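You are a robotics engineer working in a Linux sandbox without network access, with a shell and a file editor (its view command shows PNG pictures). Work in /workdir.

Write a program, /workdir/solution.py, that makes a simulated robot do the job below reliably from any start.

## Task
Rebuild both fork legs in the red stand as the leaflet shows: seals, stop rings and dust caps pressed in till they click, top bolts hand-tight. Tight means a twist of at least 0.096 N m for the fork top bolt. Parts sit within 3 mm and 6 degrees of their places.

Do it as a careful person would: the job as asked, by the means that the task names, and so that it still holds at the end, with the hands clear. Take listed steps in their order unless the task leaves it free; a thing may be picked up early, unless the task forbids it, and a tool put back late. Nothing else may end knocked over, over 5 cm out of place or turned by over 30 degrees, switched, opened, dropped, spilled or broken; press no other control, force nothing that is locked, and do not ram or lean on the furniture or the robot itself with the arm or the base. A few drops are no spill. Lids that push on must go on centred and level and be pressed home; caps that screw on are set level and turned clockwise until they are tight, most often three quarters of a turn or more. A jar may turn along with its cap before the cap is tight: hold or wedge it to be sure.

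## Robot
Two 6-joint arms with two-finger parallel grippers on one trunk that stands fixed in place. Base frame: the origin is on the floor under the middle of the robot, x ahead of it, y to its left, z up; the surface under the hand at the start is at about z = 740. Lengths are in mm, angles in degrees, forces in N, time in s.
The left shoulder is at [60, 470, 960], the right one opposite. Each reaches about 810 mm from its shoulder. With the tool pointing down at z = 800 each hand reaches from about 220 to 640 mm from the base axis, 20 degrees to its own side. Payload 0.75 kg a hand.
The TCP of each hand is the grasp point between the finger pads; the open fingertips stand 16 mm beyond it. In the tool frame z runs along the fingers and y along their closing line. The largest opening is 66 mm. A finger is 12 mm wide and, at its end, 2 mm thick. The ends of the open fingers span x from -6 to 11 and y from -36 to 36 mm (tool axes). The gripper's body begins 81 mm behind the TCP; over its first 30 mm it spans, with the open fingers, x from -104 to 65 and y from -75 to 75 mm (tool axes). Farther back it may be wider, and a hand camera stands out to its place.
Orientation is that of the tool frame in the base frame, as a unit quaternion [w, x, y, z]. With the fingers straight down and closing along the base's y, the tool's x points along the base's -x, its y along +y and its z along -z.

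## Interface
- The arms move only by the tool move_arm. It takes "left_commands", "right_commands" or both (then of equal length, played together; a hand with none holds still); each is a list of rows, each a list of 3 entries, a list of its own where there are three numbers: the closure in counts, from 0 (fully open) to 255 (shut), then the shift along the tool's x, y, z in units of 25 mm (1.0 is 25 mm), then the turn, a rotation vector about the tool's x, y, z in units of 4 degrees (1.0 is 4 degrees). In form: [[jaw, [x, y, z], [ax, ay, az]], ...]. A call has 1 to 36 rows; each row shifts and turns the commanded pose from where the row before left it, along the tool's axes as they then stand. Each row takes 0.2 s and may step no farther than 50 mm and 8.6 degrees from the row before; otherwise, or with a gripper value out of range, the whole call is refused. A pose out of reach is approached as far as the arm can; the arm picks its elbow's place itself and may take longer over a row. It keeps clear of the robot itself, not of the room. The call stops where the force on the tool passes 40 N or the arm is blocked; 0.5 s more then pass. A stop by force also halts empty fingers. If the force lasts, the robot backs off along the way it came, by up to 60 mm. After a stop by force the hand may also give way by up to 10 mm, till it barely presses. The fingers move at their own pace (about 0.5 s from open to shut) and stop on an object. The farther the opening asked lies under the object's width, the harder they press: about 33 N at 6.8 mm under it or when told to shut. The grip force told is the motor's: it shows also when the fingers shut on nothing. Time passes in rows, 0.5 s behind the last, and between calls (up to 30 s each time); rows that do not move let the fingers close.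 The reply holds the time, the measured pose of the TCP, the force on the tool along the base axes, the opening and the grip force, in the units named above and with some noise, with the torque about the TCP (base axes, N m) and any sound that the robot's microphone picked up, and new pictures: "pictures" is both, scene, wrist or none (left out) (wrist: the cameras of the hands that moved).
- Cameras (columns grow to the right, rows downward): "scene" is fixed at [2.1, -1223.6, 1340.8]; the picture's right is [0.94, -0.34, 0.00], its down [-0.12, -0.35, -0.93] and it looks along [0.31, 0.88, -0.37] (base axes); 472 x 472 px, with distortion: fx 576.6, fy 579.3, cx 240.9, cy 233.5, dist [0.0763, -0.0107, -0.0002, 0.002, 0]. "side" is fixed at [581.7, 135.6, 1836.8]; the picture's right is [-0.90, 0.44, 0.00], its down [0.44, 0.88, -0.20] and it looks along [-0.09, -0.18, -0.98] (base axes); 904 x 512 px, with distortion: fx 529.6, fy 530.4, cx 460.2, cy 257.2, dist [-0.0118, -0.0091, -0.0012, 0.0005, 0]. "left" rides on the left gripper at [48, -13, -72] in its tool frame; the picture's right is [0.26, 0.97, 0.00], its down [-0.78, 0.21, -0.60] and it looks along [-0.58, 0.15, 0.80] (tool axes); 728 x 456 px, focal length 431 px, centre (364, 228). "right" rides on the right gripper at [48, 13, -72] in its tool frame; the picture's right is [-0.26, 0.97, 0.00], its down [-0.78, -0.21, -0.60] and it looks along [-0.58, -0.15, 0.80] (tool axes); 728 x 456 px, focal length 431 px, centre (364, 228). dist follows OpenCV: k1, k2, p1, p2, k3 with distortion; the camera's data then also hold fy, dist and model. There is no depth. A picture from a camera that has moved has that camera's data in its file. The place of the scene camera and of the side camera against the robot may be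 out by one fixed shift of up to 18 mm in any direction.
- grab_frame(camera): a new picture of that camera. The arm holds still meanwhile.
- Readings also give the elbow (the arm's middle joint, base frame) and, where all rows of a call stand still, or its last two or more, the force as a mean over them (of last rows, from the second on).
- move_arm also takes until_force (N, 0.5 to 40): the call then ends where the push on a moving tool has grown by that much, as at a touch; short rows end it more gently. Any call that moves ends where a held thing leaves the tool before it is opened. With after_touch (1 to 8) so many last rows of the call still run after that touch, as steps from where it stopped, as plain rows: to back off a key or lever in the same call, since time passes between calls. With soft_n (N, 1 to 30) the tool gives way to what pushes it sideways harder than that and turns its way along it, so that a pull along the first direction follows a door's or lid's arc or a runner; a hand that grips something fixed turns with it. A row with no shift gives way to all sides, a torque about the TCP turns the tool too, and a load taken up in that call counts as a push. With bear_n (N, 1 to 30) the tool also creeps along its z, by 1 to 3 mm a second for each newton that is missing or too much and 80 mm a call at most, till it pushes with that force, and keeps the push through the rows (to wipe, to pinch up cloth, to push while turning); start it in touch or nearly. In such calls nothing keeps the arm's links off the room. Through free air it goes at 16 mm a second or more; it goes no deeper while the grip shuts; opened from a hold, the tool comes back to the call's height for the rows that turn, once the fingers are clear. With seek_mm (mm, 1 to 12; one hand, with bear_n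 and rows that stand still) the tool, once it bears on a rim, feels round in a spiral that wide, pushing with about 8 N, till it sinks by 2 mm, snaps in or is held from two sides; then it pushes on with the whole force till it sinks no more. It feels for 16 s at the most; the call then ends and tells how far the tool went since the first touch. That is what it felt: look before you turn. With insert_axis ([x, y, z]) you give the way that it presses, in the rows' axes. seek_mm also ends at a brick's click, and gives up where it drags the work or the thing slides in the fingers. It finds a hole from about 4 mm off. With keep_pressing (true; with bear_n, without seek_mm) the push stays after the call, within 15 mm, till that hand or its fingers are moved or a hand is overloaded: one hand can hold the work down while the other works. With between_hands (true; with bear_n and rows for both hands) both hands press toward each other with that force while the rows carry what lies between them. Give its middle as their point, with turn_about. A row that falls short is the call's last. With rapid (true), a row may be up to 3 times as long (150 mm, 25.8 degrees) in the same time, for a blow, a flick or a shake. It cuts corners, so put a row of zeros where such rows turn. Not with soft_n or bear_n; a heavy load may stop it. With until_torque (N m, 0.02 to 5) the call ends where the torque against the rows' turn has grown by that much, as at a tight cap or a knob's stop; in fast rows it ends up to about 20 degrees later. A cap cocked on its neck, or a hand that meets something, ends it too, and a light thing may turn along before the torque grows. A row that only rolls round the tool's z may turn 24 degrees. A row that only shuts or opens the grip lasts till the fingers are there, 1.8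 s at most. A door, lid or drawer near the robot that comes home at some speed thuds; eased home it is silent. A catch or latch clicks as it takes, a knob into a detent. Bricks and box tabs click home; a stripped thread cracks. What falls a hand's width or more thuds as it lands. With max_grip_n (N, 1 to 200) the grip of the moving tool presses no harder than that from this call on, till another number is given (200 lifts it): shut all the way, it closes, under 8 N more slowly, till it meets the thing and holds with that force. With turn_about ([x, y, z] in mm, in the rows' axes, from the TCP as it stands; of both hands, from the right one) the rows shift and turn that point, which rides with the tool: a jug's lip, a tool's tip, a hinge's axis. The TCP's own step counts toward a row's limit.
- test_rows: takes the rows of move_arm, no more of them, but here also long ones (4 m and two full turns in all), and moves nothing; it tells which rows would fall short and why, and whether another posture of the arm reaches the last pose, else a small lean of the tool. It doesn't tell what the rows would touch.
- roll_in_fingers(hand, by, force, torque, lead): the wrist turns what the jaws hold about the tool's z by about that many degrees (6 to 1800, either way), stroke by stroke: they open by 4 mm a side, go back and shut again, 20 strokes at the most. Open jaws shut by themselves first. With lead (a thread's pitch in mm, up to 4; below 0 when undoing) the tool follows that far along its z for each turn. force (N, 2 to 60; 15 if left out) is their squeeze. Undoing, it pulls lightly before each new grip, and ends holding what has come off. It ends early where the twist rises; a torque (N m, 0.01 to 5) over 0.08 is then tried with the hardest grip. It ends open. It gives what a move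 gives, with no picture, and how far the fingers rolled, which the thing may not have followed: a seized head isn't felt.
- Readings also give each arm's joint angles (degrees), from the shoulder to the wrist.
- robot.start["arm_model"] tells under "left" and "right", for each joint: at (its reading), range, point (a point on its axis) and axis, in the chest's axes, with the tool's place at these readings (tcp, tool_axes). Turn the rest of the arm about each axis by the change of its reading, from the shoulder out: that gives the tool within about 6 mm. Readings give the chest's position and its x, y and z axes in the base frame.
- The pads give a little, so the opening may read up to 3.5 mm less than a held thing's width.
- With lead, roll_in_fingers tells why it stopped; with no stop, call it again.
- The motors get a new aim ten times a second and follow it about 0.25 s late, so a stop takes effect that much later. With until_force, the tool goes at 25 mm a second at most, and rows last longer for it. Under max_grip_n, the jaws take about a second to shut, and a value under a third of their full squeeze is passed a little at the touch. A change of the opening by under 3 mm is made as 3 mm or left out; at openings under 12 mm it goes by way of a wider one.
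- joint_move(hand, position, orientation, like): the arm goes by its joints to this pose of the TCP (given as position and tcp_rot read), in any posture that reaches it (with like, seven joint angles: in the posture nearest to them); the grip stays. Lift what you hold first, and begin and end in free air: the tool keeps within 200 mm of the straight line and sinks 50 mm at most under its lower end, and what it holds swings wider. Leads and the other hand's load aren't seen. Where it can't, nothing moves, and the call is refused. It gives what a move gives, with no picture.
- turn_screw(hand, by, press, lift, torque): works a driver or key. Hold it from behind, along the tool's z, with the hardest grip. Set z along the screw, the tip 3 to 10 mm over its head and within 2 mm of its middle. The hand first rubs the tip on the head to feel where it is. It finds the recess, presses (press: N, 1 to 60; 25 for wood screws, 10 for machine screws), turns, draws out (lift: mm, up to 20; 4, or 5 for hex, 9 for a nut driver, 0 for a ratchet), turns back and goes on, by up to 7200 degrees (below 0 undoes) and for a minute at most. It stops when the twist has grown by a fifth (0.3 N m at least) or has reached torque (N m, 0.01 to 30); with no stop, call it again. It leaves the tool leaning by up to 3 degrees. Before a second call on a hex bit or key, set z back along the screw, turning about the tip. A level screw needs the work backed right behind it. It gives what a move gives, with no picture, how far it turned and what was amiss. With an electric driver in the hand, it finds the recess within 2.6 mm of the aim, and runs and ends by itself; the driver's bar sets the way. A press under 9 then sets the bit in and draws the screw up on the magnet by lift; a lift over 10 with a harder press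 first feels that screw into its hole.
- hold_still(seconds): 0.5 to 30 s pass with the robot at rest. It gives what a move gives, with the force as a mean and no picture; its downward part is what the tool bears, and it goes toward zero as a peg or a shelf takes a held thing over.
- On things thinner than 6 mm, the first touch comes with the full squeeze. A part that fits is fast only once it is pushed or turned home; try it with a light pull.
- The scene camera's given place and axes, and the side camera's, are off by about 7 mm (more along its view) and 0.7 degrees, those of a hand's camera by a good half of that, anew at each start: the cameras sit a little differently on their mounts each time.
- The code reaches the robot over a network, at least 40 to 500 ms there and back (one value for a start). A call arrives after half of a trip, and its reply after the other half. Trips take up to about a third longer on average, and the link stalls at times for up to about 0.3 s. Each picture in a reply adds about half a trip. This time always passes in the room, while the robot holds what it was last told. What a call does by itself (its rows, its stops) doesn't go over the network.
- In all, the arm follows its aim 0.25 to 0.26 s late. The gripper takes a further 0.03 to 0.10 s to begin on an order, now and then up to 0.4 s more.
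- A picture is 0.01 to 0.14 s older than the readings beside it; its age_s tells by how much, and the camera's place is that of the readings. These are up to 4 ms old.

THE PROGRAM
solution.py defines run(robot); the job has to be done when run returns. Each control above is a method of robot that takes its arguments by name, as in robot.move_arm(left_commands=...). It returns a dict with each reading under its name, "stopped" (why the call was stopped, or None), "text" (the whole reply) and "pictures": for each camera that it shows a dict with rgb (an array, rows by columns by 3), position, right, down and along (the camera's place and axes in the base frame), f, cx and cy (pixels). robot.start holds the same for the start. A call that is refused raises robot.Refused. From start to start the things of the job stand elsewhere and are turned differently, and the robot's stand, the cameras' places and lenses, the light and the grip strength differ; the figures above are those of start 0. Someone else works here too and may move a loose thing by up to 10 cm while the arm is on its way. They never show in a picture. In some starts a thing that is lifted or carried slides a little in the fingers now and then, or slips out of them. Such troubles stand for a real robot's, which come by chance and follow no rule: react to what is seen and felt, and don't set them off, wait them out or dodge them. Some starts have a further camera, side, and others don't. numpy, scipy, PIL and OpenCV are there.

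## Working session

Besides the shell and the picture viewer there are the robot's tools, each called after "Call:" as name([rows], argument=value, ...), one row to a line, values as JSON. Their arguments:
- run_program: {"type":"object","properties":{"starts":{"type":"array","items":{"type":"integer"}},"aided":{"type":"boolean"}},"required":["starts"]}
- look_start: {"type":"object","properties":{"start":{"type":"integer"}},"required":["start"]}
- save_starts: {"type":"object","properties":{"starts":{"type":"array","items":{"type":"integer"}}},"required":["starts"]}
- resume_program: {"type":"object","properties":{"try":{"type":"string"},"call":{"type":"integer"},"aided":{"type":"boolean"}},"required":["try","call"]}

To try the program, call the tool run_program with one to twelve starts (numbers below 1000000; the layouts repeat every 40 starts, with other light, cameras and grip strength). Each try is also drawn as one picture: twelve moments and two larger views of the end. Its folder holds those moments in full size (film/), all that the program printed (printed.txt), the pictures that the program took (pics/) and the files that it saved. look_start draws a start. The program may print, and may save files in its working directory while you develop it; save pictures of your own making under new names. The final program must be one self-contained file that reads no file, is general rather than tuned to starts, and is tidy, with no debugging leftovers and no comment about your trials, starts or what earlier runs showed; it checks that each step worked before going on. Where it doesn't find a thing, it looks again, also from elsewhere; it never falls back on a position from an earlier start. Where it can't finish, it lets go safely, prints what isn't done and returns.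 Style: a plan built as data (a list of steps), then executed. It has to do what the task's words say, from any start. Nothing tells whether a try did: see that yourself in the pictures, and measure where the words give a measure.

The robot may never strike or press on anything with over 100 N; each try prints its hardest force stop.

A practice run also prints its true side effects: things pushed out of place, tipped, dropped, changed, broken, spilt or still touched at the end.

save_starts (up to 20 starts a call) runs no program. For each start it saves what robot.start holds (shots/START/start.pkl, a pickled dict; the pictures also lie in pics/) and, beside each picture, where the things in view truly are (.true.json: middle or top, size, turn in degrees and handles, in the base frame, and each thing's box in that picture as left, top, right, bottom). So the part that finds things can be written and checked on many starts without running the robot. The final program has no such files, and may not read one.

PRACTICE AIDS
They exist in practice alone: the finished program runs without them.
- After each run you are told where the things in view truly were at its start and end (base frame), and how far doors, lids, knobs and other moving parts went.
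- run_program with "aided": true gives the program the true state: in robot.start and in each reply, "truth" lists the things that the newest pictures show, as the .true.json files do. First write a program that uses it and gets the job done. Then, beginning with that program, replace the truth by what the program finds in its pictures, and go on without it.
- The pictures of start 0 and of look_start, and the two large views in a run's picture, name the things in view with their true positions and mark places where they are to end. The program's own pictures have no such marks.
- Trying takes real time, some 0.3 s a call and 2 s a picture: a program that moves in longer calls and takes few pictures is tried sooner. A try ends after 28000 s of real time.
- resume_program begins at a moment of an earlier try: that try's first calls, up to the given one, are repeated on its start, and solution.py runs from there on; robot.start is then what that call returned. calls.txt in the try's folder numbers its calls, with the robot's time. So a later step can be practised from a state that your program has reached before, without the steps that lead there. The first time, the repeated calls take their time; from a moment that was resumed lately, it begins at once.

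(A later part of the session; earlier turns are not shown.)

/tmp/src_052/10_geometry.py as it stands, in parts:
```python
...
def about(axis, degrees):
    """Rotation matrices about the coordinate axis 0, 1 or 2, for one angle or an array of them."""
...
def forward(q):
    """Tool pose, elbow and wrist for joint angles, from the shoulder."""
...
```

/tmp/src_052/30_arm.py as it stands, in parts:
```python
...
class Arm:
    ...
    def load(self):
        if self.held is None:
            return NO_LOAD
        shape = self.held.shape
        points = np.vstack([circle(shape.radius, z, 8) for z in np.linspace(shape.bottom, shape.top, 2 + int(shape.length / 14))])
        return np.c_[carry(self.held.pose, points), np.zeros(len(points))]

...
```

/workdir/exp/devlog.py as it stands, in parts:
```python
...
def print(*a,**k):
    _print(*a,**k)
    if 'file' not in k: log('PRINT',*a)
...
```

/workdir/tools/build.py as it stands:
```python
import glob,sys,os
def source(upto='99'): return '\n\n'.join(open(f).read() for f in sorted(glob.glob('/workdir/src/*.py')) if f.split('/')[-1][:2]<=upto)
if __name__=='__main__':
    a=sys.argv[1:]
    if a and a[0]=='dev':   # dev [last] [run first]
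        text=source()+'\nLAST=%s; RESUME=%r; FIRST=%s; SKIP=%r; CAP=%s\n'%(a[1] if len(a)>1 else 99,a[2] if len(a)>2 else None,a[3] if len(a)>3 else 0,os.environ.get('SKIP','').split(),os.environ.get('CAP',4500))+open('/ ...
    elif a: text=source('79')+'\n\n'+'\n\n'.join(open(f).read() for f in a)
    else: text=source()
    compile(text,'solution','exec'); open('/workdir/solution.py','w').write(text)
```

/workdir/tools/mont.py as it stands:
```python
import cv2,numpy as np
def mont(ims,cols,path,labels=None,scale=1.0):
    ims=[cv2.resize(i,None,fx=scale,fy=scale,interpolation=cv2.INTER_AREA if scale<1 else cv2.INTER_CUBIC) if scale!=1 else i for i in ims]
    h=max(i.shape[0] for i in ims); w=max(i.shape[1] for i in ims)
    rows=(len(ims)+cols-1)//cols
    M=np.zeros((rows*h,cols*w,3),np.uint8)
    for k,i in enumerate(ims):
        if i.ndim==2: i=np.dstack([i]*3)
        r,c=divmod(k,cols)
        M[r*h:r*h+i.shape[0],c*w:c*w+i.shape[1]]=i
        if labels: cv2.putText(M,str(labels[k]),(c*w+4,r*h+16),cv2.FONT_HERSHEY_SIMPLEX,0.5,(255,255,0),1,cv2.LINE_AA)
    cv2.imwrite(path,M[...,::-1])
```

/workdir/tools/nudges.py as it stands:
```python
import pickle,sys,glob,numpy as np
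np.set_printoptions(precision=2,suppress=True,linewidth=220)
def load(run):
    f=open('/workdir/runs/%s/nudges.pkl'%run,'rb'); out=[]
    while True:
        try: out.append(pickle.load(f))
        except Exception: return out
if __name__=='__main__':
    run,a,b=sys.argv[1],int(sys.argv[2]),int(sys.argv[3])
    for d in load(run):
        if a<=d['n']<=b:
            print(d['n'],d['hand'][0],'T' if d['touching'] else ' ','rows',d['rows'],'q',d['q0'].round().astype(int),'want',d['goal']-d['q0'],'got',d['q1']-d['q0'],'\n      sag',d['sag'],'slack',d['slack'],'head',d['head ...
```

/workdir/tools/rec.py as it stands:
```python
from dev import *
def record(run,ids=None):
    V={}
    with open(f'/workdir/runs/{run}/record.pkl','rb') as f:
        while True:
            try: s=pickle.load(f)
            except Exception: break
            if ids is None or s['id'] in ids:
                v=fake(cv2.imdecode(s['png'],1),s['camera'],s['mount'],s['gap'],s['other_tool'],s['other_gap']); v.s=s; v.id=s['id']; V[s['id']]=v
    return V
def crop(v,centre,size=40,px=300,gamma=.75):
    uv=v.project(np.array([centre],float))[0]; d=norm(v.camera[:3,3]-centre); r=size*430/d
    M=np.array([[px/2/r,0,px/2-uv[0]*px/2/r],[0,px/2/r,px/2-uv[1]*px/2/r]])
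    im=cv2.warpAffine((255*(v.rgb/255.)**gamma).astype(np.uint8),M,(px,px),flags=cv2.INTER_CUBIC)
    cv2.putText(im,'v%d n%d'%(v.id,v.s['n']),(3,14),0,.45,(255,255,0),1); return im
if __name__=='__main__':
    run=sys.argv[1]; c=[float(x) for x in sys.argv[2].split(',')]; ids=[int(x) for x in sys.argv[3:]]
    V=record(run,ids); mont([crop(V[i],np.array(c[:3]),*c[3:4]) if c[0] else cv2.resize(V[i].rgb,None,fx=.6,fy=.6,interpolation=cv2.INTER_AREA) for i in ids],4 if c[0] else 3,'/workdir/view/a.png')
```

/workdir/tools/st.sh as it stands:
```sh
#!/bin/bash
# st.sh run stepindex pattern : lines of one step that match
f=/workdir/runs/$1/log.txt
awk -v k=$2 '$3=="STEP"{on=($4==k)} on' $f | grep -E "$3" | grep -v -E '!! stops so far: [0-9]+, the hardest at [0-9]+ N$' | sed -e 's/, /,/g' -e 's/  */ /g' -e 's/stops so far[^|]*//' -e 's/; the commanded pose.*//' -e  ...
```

```bash
cd /workdir; sed -n 105,168p src/10_geometry.py; python3 tools/nudges.py 052_start90 376 412 | cut -c1-190 | head -40
```

```text
HANDS = ("left", "right")
SIDE = {"left": 1, "right": -1}
SHOULDER = {hand: np.array([60.0, 470 * SIDE[hand], 960]) for hand in HANDS}
UPPER_ARM, FOREARM, WRIST_TO_TCP = np.array([60.0, 0, 300]), 300.0, 199.7
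READING_SIGN = {"left": np.array([-1.0, 1, 1, -1, 1, -1]), "right": np.ones(6)}
JOINT_LOW = np.array([-120.0, -95, 24, -170, 9, -170])
JOINT_HIGH = np.array([120.0, 68, 165, 170, 118, 170])
FULL_GAP = 66.0


def forward(q):
    """Tool pose, elbow and wrist for joint angles, from the shoulder."""
    q = np.asarray(q, float)
    upper = about(2, q[..., 0]) @ about(1, q[..., 1])
    fore = upper @ about(1, q[..., 2])
    elbow = upper @ UPPER_ARM
    wrist = elbow + FOREARM * fore[..., 2]
    axes = fore @ about(2, q[..., 3]) @ about(1, q[..., 4]) @ about(2, q[..., 5])
    return frame(wrist + WRIST_TO_TCP * axes[..., 2], axes), elbow, wrist


def backward(pose):
    """Joint angles (elbow up, wrist bent forward) for tool poses given from the shoulder."""
    axes = pose[..., :3, :3]
    w = pose[..., :3, 3] - WRIST_TO_TCP * axes[..., 2]
    upper, d = norm(UPPER_ARM), norm(w)
    waist = np.degrees(np.arctan2(w[..., 1], w[..., 0]))
    slope = np.degrees(np.arctan2(norm(w[..., :2]), w[..., 2]))
    at_shoulder = np.degrees(np.arccos(np.clip((upper ** 2 + d * d - FOREARM ** 2) / (2 * upper * d), -1, 1)))
    at_wrist = np.degrees(np.arccos(np.clip((FOREARM ** 2 + d * d - upper ** 2) / (2 * FOREARM * d), -1, 1)))
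    shoulder = slope - at_shoulder - np.degrees(np.arctan2(UPPER_ARM[0], UPPER_ARM[2]))
    m = np.swapaxes(about(2, waist) @ about(1, slope + at_wrist), -1, -2) @ axes
    return np.stack([waist, shoulder, slope + at_wrist - shoulder,
                     np.degrees(np.arctan2(m[..., 1, 2], m[..., 0, 2])),
                     np.degrees(np.arccos(np.clip(m[..., 2, 2], -1, 1))),
                     np.degrees(np.arctan2(m[..., 2, 1], -m[..., 2, 0]))], -1)


def joint_room(q):
    """How many degrees the tightest joint has left; below 0 the pose is out of reach."""
    return np.minimum(q - JOINT_LOW, JOINT_HIGH - q).min(-1)


def jacobian(q):
    """Shift (mm) and turn (degrees) of the tool for a degree of each joint."""
    poses = forward(np.vstack([q, q + 1e-3 * np.eye(6)]))[0]
    return 1e3 * np.c_[poses[1:, :3, 3] - poses[0, :3, 3], turn_vector(poses[1:, :3, :3] @ poses[0, :3, :3].T)].T


def finger_balls(gap):
    """Balls (x, y, z, radius) on the faces of both fingers, in the tool frame."""
    tip = np.array([[-1.3, 0, 15.8], [8.5, 0, 15.8], [8.5, 2.2, 15.8], [-1.3, 2.2, 15.8]])
    root = np.array([[-24.0, 6, -47], [24, 6, -47], [21, 27, -47], [-21, 27, -47]])
    rings = [tip + (root - tip) * share for share in (0, 0.08, 0.17, 0.3, 0.45, 0.62, 0.8, 1)]
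    one = np.vstack(rings + [(ring + np.roll(ring, 1, 0)) / 2 for ring in rings[3:]])
    one = np.vstack([np.c_[one, np.zeros(len(one))], [[x, 16, -56, 12] for x in (-16, 0, 17)]]) + [0, gap / 2, 0, 0]
    return np.vstack([one, one * [1, -1, 1, 1]])


BODY_BALLS = np.array(
    [[x, y, -87, 14] for x in (-9, 9) for y in range(-63, 64, 21)]
    + [[x, y, z, 13] for x, z in ((-32, -91), (-52, -98), (-72, -102), (-93, -106), (-102, -112)) for y in (-12, 12)]
    + [[x, y, z, 13] for x, z in ((30, -90), (48, -83), (52, -100), (32, -112)) for y in (-18, 0, 18)]
    + [[0, 0, z, 34] for z in (-125, -155, -185, -205)], float)
376 l   rows 1 q [-27  64  47  18  29  57] want [ 0.    0.   -0.22  0.    0.47  0.08] got [ 0.   -0.02 -0.62 -0.19  0.79  0.28] 
      sag [ 0.09 -0.68 -0.57  0.05 -0.19 -0.04] slack [0.13 0.9  0.26 0.11 0.15 0.14] head [ 1  1 -1 -1  1  1] F [-24.  13.   3.]
377 l   rows 1 q [-27  64  47  17  30  58] want [0.   0.   0.3  0.   0.   0.04] got [-0.01  0.08  0.19  0.31 -0.01 -0.38] 
      sag [ 0.09 -0.68 -0.36  0.05 -0.36 -0.14] slack [0.13 0.9  0.26 0.11 0.15 0.14] head [ 1  1 -1 -1  1  1] F [-14.   7.   2.]
379 l   rows 7 q [-27  64  47  18  30  57] want [ 0.  -3.7 -0.3  0.   0.   0. ] got [ 0.04 -0.19 -0.41 -0.52  0.35  0.78] 
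      sag [ 0.09 -0.68 -0.33  0.05 -0.36  0.09] slack [0.13 0.9  0.29 0.11 0.15 0.14] head [ 1  1  1 -1  1  1] F [ -0.  -0. -13.]
381 l   rows 69 q [-27  64  47  17  30  58] want [-22.44 -27.07   7.09  58.52  -3.12  47.  ] got [ 0.02 -0.4   0.93 -0.11  0.58  0.1 ] 
      sag [ 0.03 -0.79 -0.24  0.02 -0.23  0.03] slack [0.13 0.9  0.26 0.11 0.15 0.14] head [ 1 -1 -1 -1  1  1] F [ 6. -3.  0.]
382 l   rows 128 q [-27  63  47  17  31  58] want [-22.46 -26.67   6.16  58.64  -3.7   46.9 ] got [-0.02 -0.72  0.76 -0.24  0.83 -0.26] 
      sag [ 0.03 -0.79 -0.24  0.02 -0.23  0.03] slack [0.13 0.9  0.26 0.11 0.15 0.14] head [ 1 -1 -1 -1  1  1] F [-10.   4.   1.]
383 l   rows 158 q [-27  63  48  17  32  57] want [-22.44 -25.94   5.4   58.87  -4.53  47.16] got [ 0.08 -0.9   1.03 -0.34  0.3   0.37] 
      sag [ 0.03 -0.79 -0.24  0.02 -0.23  0.03] slack [0.13 0.9  0.26 0.11 0.15 0.14] head [ 1 -1 -1 -1  1  1] F [-2.  0. -0.]
384 l   rows 208 q [-27  62  49  17  32  58] want [-22.53 -25.04   4.38  59.22  -4.83  46.8 ] got [ 0.04 -0.87  0.67 -0.97  1.18  0.58] 
      sag [ 0.03 -0.79 -0.24  0.02 -0.23  0.03] slack [0.13 0.9  0.26 0.11 0.15 0.14] head [ 1 -1 -1 -1  1  1] F [-4.  2.  1.]
385 l   rows 210 q [-26  61  50  16  33  58] want [-22.56 -24.17   3.71  60.18  -6.01  46.22] got [-0.02 -0.98  0.77 -0.73  1.71  0.63] 
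      sag [ 0.03 -0.79 -0.24  0.02 -0.23  0.03] slack [0.13 0.9  0.26 0.11 0.15 0.14] head [ 1 -1 -1 -1  1  1] F [-14.   8.   1.]
386 l   rows 213 q [-27  60  51  15  35  59] want [-22.54 -23.18   2.94  60.91  -7.72  45.59] got [-0.04 -0.3   0.09 -0.18  1.    0.62] 
      sag [ 0.03 -0.79 -0.24  0.02 -0.23  0.03] slack [0.13 0.9  0.26 0.11 0.15 0.14] head [ 1 -1 -1 -1  1  1] F [ 2. -0. -0.]
387 l   rows 214 q [-27  59  51  15  36  60] want [-22.5  -22.88   2.85  61.09  -8.72  44.98] got [-0.09 -0.33  0.17  0.18  0.91 -0.03] 
      sag [ 0.03 -0.79 -0.24  0.02 -0.23  0.03] slack [0.13 0.9  0.26 0.11 0.15 0.14] head [ 1 -1 -1 -1  1  1] F [ 6. -2.  1.]
388 l   rows 215 q [-27  59  51  15  37  60] want [-22.42 -22.55   2.68  60.91  -9.63  45.  ] got [-0.08 -0.2   0.65 -0.46  1.22  0.75] 
      sag [ 0.03 -0.79 -0.24  0.02 -0.23  0.03] slack [0.13 0.9  0.26 0.11 0.15 0.14] head [ 1 -1 -1 -1  1  1] F [ 0. -0. -1.]
389 l T rows 7 q [-27  59  52  15  38  60] want [-0.   -2.82 -0.42 -0.72  3.17  0.96] got [ 0.01 -0.17 -1.51 -1.04  3.5   1.25] 
      sag [ 0.03 -0.79 -0.24  0.02 -0.23  0.03] slack [0.13 0.9  0.26 0.11 0.15 0.14] head [ 1 -1 -1 -1  1  1] F [ 9. -4. -2.]
390 l   rows 7 q [-27  59  50  14  41  62] want [ 0.   -2.08 -0.3   0.    0.    0.  ] got [ 0.01 -0.12 -0.45 -0.11  0.13  0.4 ] 
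      sag [ 0.03 -0.79 -0.24  0.02 -0.23  0.03] slack [0.13 0.9  0.26 0.11 0.15 0.14] head [ 1 -1 -1 -1  1  1] F [ 8. -4. -2.]
391 l   rows 7 q [-27  59  50  13  42  62] want [ 0.   -2.58 -0.3   0.    0.    0.  ] got [-0.01 -0.14 -0.51 -0.29  0.23  0.5 ] 
      sag [ 0.03 -0.79 -0.24  0.02 -0.23  0.03] slack [0.13 0.9  0.26 0.11 0.15 0.14] head [ 1 -1 -1 -1  1  1] F [ 13.  -7. -15.]
392 l   rows 58 q [-27  59  49  13  42  62] want [-22.35 -21.92   4.49  62.81 -14.7   42.11] got [ 0.01  0.06  0.77  0.1  -0.11  0.14] 
      sag [ 0.01 -0.84 -0.17  0.01 -0.18  0.01] slack [0.13 0.9  0.26 0.11 0.15 0.14] head [ 1 -1 -1 -1  1  1] F [-17.   9.  -0.]
393 l   rows 105 q [-27  59  50  13  42  63] want [-22.36 -21.98   3.73  62.71 -14.59  41.97] got [-0.03 -0.02  0.04 -0.09  0.95  0.08] 
      sag [ 0.01 -0.84 -0.17  0.01 -0.18  0.01] slack [0.13 0.9  0.26 0.11 0.15 0.14] head [ 1 -1 -1 -1  1  1] F [ 7. -4. -0.]
394 l   rows 130 q [-27  59  50  13  43  63] want [-22.34 -21.95   3.69  62.8  -15.54  41.89] got [-0.02 -0.05  0.36 -0.2   1.41  0.1 ] 
      sag [ 0.01 -0.84 -0.17  0.01 -0.18  0.01] slack [0.13 0.9  0.26 0.11 0.15 0.14] head [ 1 -1 -1 -1  1  1] F [-12.   7.  -0.]
395 l   rows 169 q [-27  58  50  13  44  63] want [-22.31 -21.91   3.33  63.   -16.95  41.79] got [ 0.01 -1.12  0.34 -0.09  1.48  0.43] 
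      sag [ 0.01 -0.84 -0.17  0.01 -0.18  0.01] slack [0.13 0.9  0.26 0.11 0.15 0.14] head [ 1 -1 -1 -1  1  1] F [ 6. -3. -0.]
396 l   rows 176 q [-27  57  51  13  46  63] want [-22.32 -20.78   2.99  63.09 -18.44  41.36] got [ 0.01 -1.96  0.49 -0.73  2.7   1.2 ] 
      sag [ 0.01 -0.84 -0.17  0.01 -0.18  0.01] slack [0.13 0.9  0.26 0.11 0.15 0.14] head [ 1 -1 -1 -1  1  1] F [-8.  4. -2.]
397 l   rows 192 q [-27  55  51  12  48  64] want [-22.33 -18.83   2.49  63.82 -21.13  40.16] got [-0.01 -1.07 -0.21 -0.14  2.93  0.76] 
      sag [ 0.01 -0.84 -0.17  0.01 -0.18  0.01] slack [0.13 0.9  0.26 0.11 0.15 0.14] head [ 1 -1 -1 -1  1  1] F [13. -6. -1.]
```

```bash
cd /workdir/tools; cat > satur.py <<'E'
from dev import *
import glob
rows=[]
for f in glob.glob('/workdir/runs/0[45]*/nudges.pkl'):
    with open(f,'rb') as h:
        while True:
            try: d=pickle.load(h)
            except Exception: break
            want=d['goal'][1]-d['q0'][1]; 
            if want>-1.2 or d['rows']>25: continue
            q=d['q1']; p,e,w=forward(q); u=about(2,q[0])[:,0]
            rows.append((f.split('/')[-2],d['n'],d['hand'][0],d['held'],e@u,w@u,p[:3,3]@u,want,q[1]-d['goal'][1]-0*d['sag'][1],q[1]-d['goal'][1]-d['sag'][1],q[1],q[2]))
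T=[r for r in rows if r[3]=='tube' and r[5]>470 and r[10]>40]
seen=set()
for r in sorted(T,key=lambda r:r[5]):
    k=(r[0],r[2],round(r[5]/6))
    if k in seen: continue
    seen.add(k); print(r[0],r[1],r[2],'e %.0f w %.0f tcp %.0f want %.1f short %.1f lag %.1f q %.0f %.0f'%r[4:])
print()
for lo in range(500,600,10):
    a=np.array([r[9] for r in rows if r[3]!='tube' and lo<=r[5]<lo+10]); 
    if len(a): print(lo,len(a),np.percentile(a,[10,50,90,100]).round(1))
E
OMP_NUM_THREADS=1 timeout 200 python3 satur.py
```

```text
051_start43 874 r e 247 w 501 tcp 546 want -4.9 short 1.6 lag 2.0 q 43 80
051_start40 826 r e 250 w 509 tcp 548 want -4.8 short 1.1 lag 1.7 q 43 77
044_start19 732 r e 251 w 510 tcp 574 want -4.9 short 1.2 lag 1.6 q 44 76
051_start59 1224 r e 249 w 511 tcp 576 want -4.8 short 0.6 lag 1.3 q 43 76
044_start19 285 l e 254 w 515 tcp 528 want -4.8 short 1.3 lag 2.0 q 45 75
051_start59 309 l e 254 w 516 tcp 527 want -4.7 short 1.2 lag 2.0 q 45 74
051_start43 253 l e 256 w 520 tcp 548 want -4.7 short 1.3 lag 1.9 q 46 73
052_start87 608 l e 257 w 521 tcp 571 want -4.8 short 1.2 lag 2.5 q 46 73
051_start40 250 l e 260 w 527 tcp 548 want -4.7 short 1.1 lag 1.7 q 47 70
044_start4 273 r e 263 w 533 tcp 560 want -4.6 short 0.9 lag 1.6 q 48 68
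052_start84 67 r e 264 w 533 tcp 560 want -4.6 short 1.3 lag 2.0 q 48 68
051_start44 286 r e 263 w 534 tcp 561 want -4.6 short 1.0 lag 1.7 q 48 68
051_start69 1003 l e 251 w 535 tcp 712 want -4.6 short 3.6 lag 4.9 q 44 28
052_start114 79 l e 268 w 539 tcp 573 want -4.6 short 1.5 lag 2.4 q 50 66
044_start29 712 l e 273 w 540 tcp 665 want -7.8 short 0.4 lag 1.0 q 52 65
052_start92 74 r e 269 w 543 tcp 577 want -4.5 short 1.5 lag 2.1 q 50 64
052_start81 320 l e 270 w 544 tcp 599 want -4.5 short 1.6 lag 2.7 q 51 63
052_start92 393 l e 271 w 544 tcp 616 want -4.5 short 1.7 lag 2.2 q 51 63
044_start12 569 l e 270 w 544 tcp 619 want -4.4 short 1.3 lag 2.1 q 51 63
044_start12 208 r e 271 w 545 tcp 576 want -4.5 short 1.4 lag 2.3 q 51 63
052_start114 552 r e 272 w 547 tcp 618 want -4.4 short 1.6 lag 2.1 q 51 62
044_start28 221 r e 275 w 554 tcp 625 want -4.3 short 1.9 lag 2.4 q 53 59
044_start29 285 r e 276 w 557 tcp 611 want -4.3 short 1.1 lag 1.7 q 53 58
052_start109 84 r e 276 w 557 tcp 612 want -4.3 short 1.3 lag 1.9 q 53 57
051_start69 463 r e 276 w 557 tcp 612 want -4.4 short 1.3 lag 2.0 q 53 57
052_start90 96 r e 282 w 558 tcp 671 want -4.7 short 1.7 lag 2.4 q 56 57
044_start6 181 l e 279 w 560 tcp 643 want -4.3 short 1.4 lag 2.0 q 54 56
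044_start6 605 r e 279 w 562 tcp 643 want -4.2 short 1.3 lag 1.8 q 55 55
052_start109 338 l e 285 w 563 tcp 674 want -4.7 short 1.7 lag 2.2 q 57 54
051_start44 852 l e 282 w 564 tcp 641 want -4.4 short 1.2 lag 1.8 q 56 54
052_start84 346 l e 282 w 564 tcp 639 want -4.4 short 1.1 lag 2.3 q 56 54
044_start4 667 l e 284 w 570 tcp 643 want -4.2 short 1.5 lag 1.9 q 57 51
052_start102 86 r e 287 w 571 tcp 672 want -4.4 short 1.9 lag 2.1 q 59 50
052_start90 389 l e 288 w 572 tcp 672 want -2.8 short 2.6 lag 3.4 q 59 50
052_start90 391 l e 287 w 573 tcp 676 want -2.6 short 2.4 lag 3.2 q 59 49
051_start50 282 r e 291 w 574 tcp 669 want -4.4 short 3.2 lag 3.7 q 61 49
044_start28 646 l e 288 w 577 tcp 662 want -4.2 short 1.2 lag 1.4 q 59 47
044_start29 710 l e 289 w 579 tcp 665 want -4.0 short 1.0 lag 1.4 q 59 45
051_start69 989 l e 289 w 579 tcp 664 want -4.0 short 1.3 lag 1.6 q 59 45
051_start50 1174 l e 294 w 581 tcp 685 want -4.3 short 3.2 lag 3.8 q 63 44
052_start102 717 l e 296 w 584 tcp 689 want -12.0 short 11.9 lag 12.5 q 64 42
052_start102 727 l e 295 w 585 tcp 690 want -2.5 short 2.4 lag 3.1 q 63 41
052_start102 753 l e 294 w 591 tcp 698 want -12.0 short 12.0 lag 12.4 q 63 35

500 78 [0.5 0.9 1.3 1.8]
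510 41 [0.4 0.9 1.4 6.6]
520 44 [0.3 1.  1.5 1.9]
530 12 [0.5 0.8 1.2 1.3]
540 12 [0.7 1.1 1.5 1.6]
550 14 [0.2 0.6 1.3 9.9]
560 2 [1.7 1.7 1.8 1.8]
580 1 [1.1 1.1 1.1 1.1]
```

```bash
cd /workdir; W=190 tools/st.sh 052_start84 13 'plan_pick.*cost [0-9]|find_in_hand|PRINT|set_gap' | head -9; echo; W=190 tools/st.sh 052_start92 13 'plan_pick.*cost [0-9]|PRINT|set_gap|> [a-z]*_|> take' | head -32; echo;  W=190 tools/st.sh 052_start84 17 'plan_pick.*cost [0-9]|PRINT|refit|travel' | head -12; echo; W=190 tools/st.sh 052_start114 8 'plan_pick.*cost [0-9]|PRINT|refit|travel' | head -12
```

```text
385  plan_pick left cap@[376.1,354.5,758.3]^[-1.1,-0.6] -> cost 15.1 gap 61 tilt 54 roll 0
386  plan_pick left cap@[376.1,354.5,758.3]^[-1.1,-0.6] -> cost 15.1 gap 61 tilt 54 roll 0
403  set_gap left 46.50 gap 47 force 0.1
405  set_gap left 40.60 gap 41.6 force 4
407  find_in_hand left -> True held [376.3,354.7,800.7]^[-0.9,21.4,53.1] tip [376.4,351.6,792.8] TRUE [376,356,801] tilt 21
410  find_in_hand left -> True held [382.2,323.7,796.5]^[-1.4,-2.2] tip [382.4,324.1,788.1] TRUE [382,323,797] tilt 2
417  set_gap left 56 gap 55.4 force 0.1
419  PRINT left leg,dust cap over the tube and pressed home: the cap sits in the hand so that it cannot be put in
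419  plan_pick left cap@[381,319.3,757.7]^[0.1,-1.2] -> cost 3.9 gap 61 tilt 62 roll 0

415  > make_handy left cap@[447,169.2,757.8]^[-0.6,-0.4]
415  plan_pick left cap@[447,169.2,757.8]^[-0.6,-0.4] -> cost 3.5 gap 61 tilt 50 roll 0
415  > take left cap@[447,169.2,757.8]^[-0.6,-0.4]
417  plan_pick left cap@[447,169.2,757.8]^[-0.6,-0.4] -> cost 3.5 gap 61 tilt 50 roll 0
427  set_gap left 46.50 gap 46.9 force 0.1
428  set_gap left 40.60 gap 41 force 4.7
430  > lead_in left
430  > bring_over left
442  set_gap left 44.30 gap 44.1 force 0.1
448  set_gap left 40.60 gap 41.4 force 6
450  PRINT left leg,dust cap over the tube and pressed home: the cap is no longer in the left hand
453  > find_cap left (v128 v129)
455  > find_perched_cap left (v128 v129)
455  > make_handy left cap@[466.2,63.1,1069.8]^[7.6,18.8,53.6]
455  plan_pick left cap@[466.2,63.1,1069.8]^[7.6,18.8,53.6] -> cost 0.2 gap 61 tilt 58 roll 180
455  > take left cap@[466.2,63.1,1069.8]^[7.6,18.8,53.6]
456  plan_pick left cap@[466.2,63.1,1069.8]^[7.6,18.8,53.6] -> cost 0.2 gap 61 tilt 58 roll 180
466  set_gap left 46.50 gap 46.7 force 0
467  set_gap left 40.60 gap 43.9 force 16.6
469  > lead_in left
469  > bring_over left
487  set_gap left 40.60 gap 43.9 force 16.9
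504  set_gap left 40.60 gap 43.9 force 16.9
517  set_gap left 40.60 gap 43.9 force 16.7
529  set_gap left 40.60 gap 43.9 force 16.5
555  set_gap left 40.60 gap 43.9 force 15.9
556  > set_down left ([420,300,757.5]^[0,0] [360,60,757.5]^[0,0])
566  set_gap left 56 gap 55.9 force 0
568  PRINT left leg,dust cap over the tube and pressed home: the cap does not go into its mouth
568  > make_handy left cap@[420.5,301.5,758]^[0.1,0.1]
568  plan_pick left cap@[420.5,301.5,758]^[0.1,0.1] -> cost 1.9 gap 61 tilt 50 roll 180
568  > take left cap@[420.5,301.5,758]^[0.1,0.1]

471  plan_pick left bolt@[511,364.1,762]^[1.1,0.3] -> cost 1.4 gap 38 tilt 62 roll 0
471  plan_pick left bolt@[511,364.1,762]^[1.1,0.3] -> cost 1.4 gap 38 tilt 62 roll 0
473  travel left gap 38.7/0 F [-7,-2,-2] miss [-0.1,0.4,-0,-0.6,0.4,0]
474  refit (v135) bolt -> (bolt@[511.4,363.4,761.6]^[0,0.3] 0.35) TRUE [511,364,761] tilt 0
474  PRINT left leg,top bolt hand-tight: the bolt is not where it was
475  travel left gap 65.6/0.2 F [-6,1,-3] miss [0.2,-0.8,0.1,-0.4,0.1,0.3]
476  plan_pick left bolt@[512.2,364.1,759.3]^[-2.5,0.2] -> cost 4.2 gap 31 tilt 62 roll 0
476  plan_pick left bolt@[512.2,364.1,759.3]^[-2.5,0.2] -> cost 4.2 gap 31 tilt 62 roll 0
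477  travel left gap 31.7/0.1 F [1,-1,-3] miss [0.2,0.4,-0.2,0.1,0.1,-0.1]
478  refit (v137) bolt -> (bolt@[511.5,365,761.6]^[-1,-0.3] 0.71) TRUE [511,364,761] tilt 0
480  refit (v138) bolt -> (bolt@[511.2,365.1,761.7]^[-0.6,-0.1] 0.65) TRUE [511,364,761] tilt 0
497  travel left gap 18.2/33 F [10,-15,6] held [471.9,65.9,1100.3]^[-0,-0.8] miss [0.5,0.6,-0.3,1.1,0.8,-0.7]

250  plan_pick left bolt@[420,300,760.7]^[55.8,0,-12.9] -> cost 1.2 gap 38 tilt 74 roll 0
250  plan_pick left bolt@[420,300,760.7]^[51.6,21.4,-12.9] -> cost 0.3 gap 38 tilt 70 roll 0
250  plan_pick left bolt@[420,300,760.7]^[-51.6,21.4,-12.9] -> cost 2.2 gap 38 tilt 62 roll 0
250  plan_pick left bolt@[420,300,760.7]^[-0,-55.8,-12.9] -> cost 0.2 gap 38 tilt 70 roll 0
250  plan_pick left bolt@[420,300,760.7]^[39.5,-39.5,-12.9] -> cost 0.9 gap 38 tilt 74 roll 0
250  plan_pick left bolt@[420,300,760.7]^[51.6,-21.4,-12.9] -> cost 1.8 gap 38 tilt 78 roll 0
250  plan_pick left bolt@[320,60,760.7]^[55.8,0,-12.9] -> cost 15.1 gap 31 tilt 90 roll 180
250  plan_pick left bolt@[320,60,760.7]^[51.6,21.4,-12.9] -> cost 4.7 gap 38 tilt 86 roll 0
250  plan_pick left bolt@[320,60,760.7]^[39.5,39.5,-12.9] -> cost 4.8 gap 38 tilt 86 roll 0
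250  plan_pick left bolt@[320,60,760.7]^[-39.5,39.5,-12.9] -> cost 2.5 gap 38 tilt 58 roll 0
250  plan_pick left bolt@[320,60,760.7]^[-51.6,21.4,-12.9] -> cost 0.4 gap 38 tilt 58 roll 180
250  plan_pick left bolt@[320,60,760.7]^[-55.8,0,-12.9] -> cost 0.3 gap 38 tilt 58 roll 180
```

```bash
cd /workdir; W=200 tools/st.sh 052_start92 13 '.' | grep -v " fit " | grep -B8 -A3 "cannot go straight\|cannot be put in" | cut -c1-180 | tail -32;  W=190 tools/st.sh 052_start114 8 '.' | grep -B5 "not where" | cut -c1-180; cd tools; OMP_NUM_THREADS=1 timeout 100 python3 rec.py 052_start84 511,364,761,60 135 137
```

```text
633  find_in_hand left -> True held [467,59.1,1099.6]^[-17.9,7.8,53.9] tip [469.6,58,1091.6] TRUE [467,59,1099] tilt 20
633  < gauge -> True held [467,59.3,1099.4]^[-18.3,7.1,53.8] tip [469.7,58.2,1091.4] TRUE [467,59,1099] tilt 20
633  PRINT left leg,dust cap over the tube and pressed home: the left arm cannot go straight to its goal
633  > recover
634  rise left 2 gap 43.5/14 F [20,-23,13] held [467.5,58.2,1098]^[-18.5,7.3,53.7]
634  > recover
--
760  < gauge -> True held [461.6,62.3,1073.9]^[-0.6,-0.7] tip [461.7,62.4,1065.4] TRUE [463,62,1070] tilt 15
760  < enter -> False
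761  set_gap left 40.60 gap 43.9 force 14.7
762  glide left miss [0.5,-0.1,0.5] gap 43.9/14.1 F [-5,5,-5] held [462.3,61.8,1097]^[-0.8,-0.7]
762  rise left 21.94 gap 43.9/14.1 F [-5,5,-5] held [462.3,61.8,1097]^[-0.8,-0.7]
762  > gauge (left right)
763  find_in_hand left -> True held [463.2,60.9,1093.2]^[-12.5,8.1,55.3] tip [465,59.7,1085] TRUE [464,61,1093] tilt 15
763  < gauge -> True held [463.1,60.8,1093.2]^[-12.7,8.1,55.3] tip [465,59.6,1085] TRUE [464,61,1093] tilt 15
763  PRINT left leg,dust cap over the tube and pressed home: the left arm cannot go straight to its goal
763  > recover
764  glide left miss [1.1,-0.4,0.5] gap 43.9/14 F [-1,3,-4] held [464.2,60.4,1099.7]^[-12.7,8.1,55.3]
764  rise left 6.05 gap 43.9/14 F [-1,3,-4] held [464.2,60.4,1099.7]^[-12.7,8.1,55.3]
--
765  travel right gap 65.9/0.2 F [1,-1,6] miss [-0.2,-1,0.4,0.4,-0.1,0.1]
768  travel left gap 43.9/14.2 F [-14,4,-1] held [420.5,299.4,804.1]^[-0.2,0.2] miss [0,-0.2,0.1,-0.2,-0.2,0.1]
769  find_in_hand left -> True held [420.7,299.4,804.1]^[0,0.2] tip [420.7,299.4,795.6] TRUE [421,300,803] tilt 0
770  glide left miss [0.8,-2,-0.9] gap 43.9/14.3 F [-8,2,0] held [420.8,297.9,762.6]^[-0.1,0.3]
771  settle left -> True 1 calls,miss [-0.2,0.8,-0.1] above 4.9
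772  dip 5.92 point [419.9,299.1,758.6] gap 43.9/14.6 F [-10,3,0] held [419.9,299.1,758.6]^[0.2,0.2]
773  set_gap left 56 gap 55.9 force 0
775  refit (v251) cap -> (cap@[420,298.8,758.4]^[-0.4,-0] 0.85) TRUE [420,299,757] tilt 0
775  PRINT left leg,dust cap over the tube and pressed home: the cap sits in the hand so that it cannot be put in
775  > recover
775  > make_handy left cap@[420,298.8,758.4]^[-0.4,-0]
775  plan_pick left cap@[420,298.8,758.4]^[-0.4,-0] -> cost 1.6 gap 61 tilt 50 roll 180
266  dip 9.22 point [421.6,299.3,762.8] gap 24.4/33.1 F [-5,4,1] held [421.6,299.3,762.8]^[21.2,51.6,-13]
267  dip 3.12 point [421.8,299,762.7] gap 24.4/33.3 F [-2,2,0] held [421.8,299,762.7]^[21.4,51.5,-13]
268  set_gap left 33.40 gap 33.3 force 0
270  fit (v101) bolt moved [3.2,-2,0.3] turn 15.1 share 0.36 80
270  refit (v101) bolt -> (bolt@[423.2,298,761]^[19.6,52.6,-11.6] 0.42) TRUE [421,292,762] tilt 75
270  PRINT left leg,top bolt hand-tight: the bolt is not where it was
```

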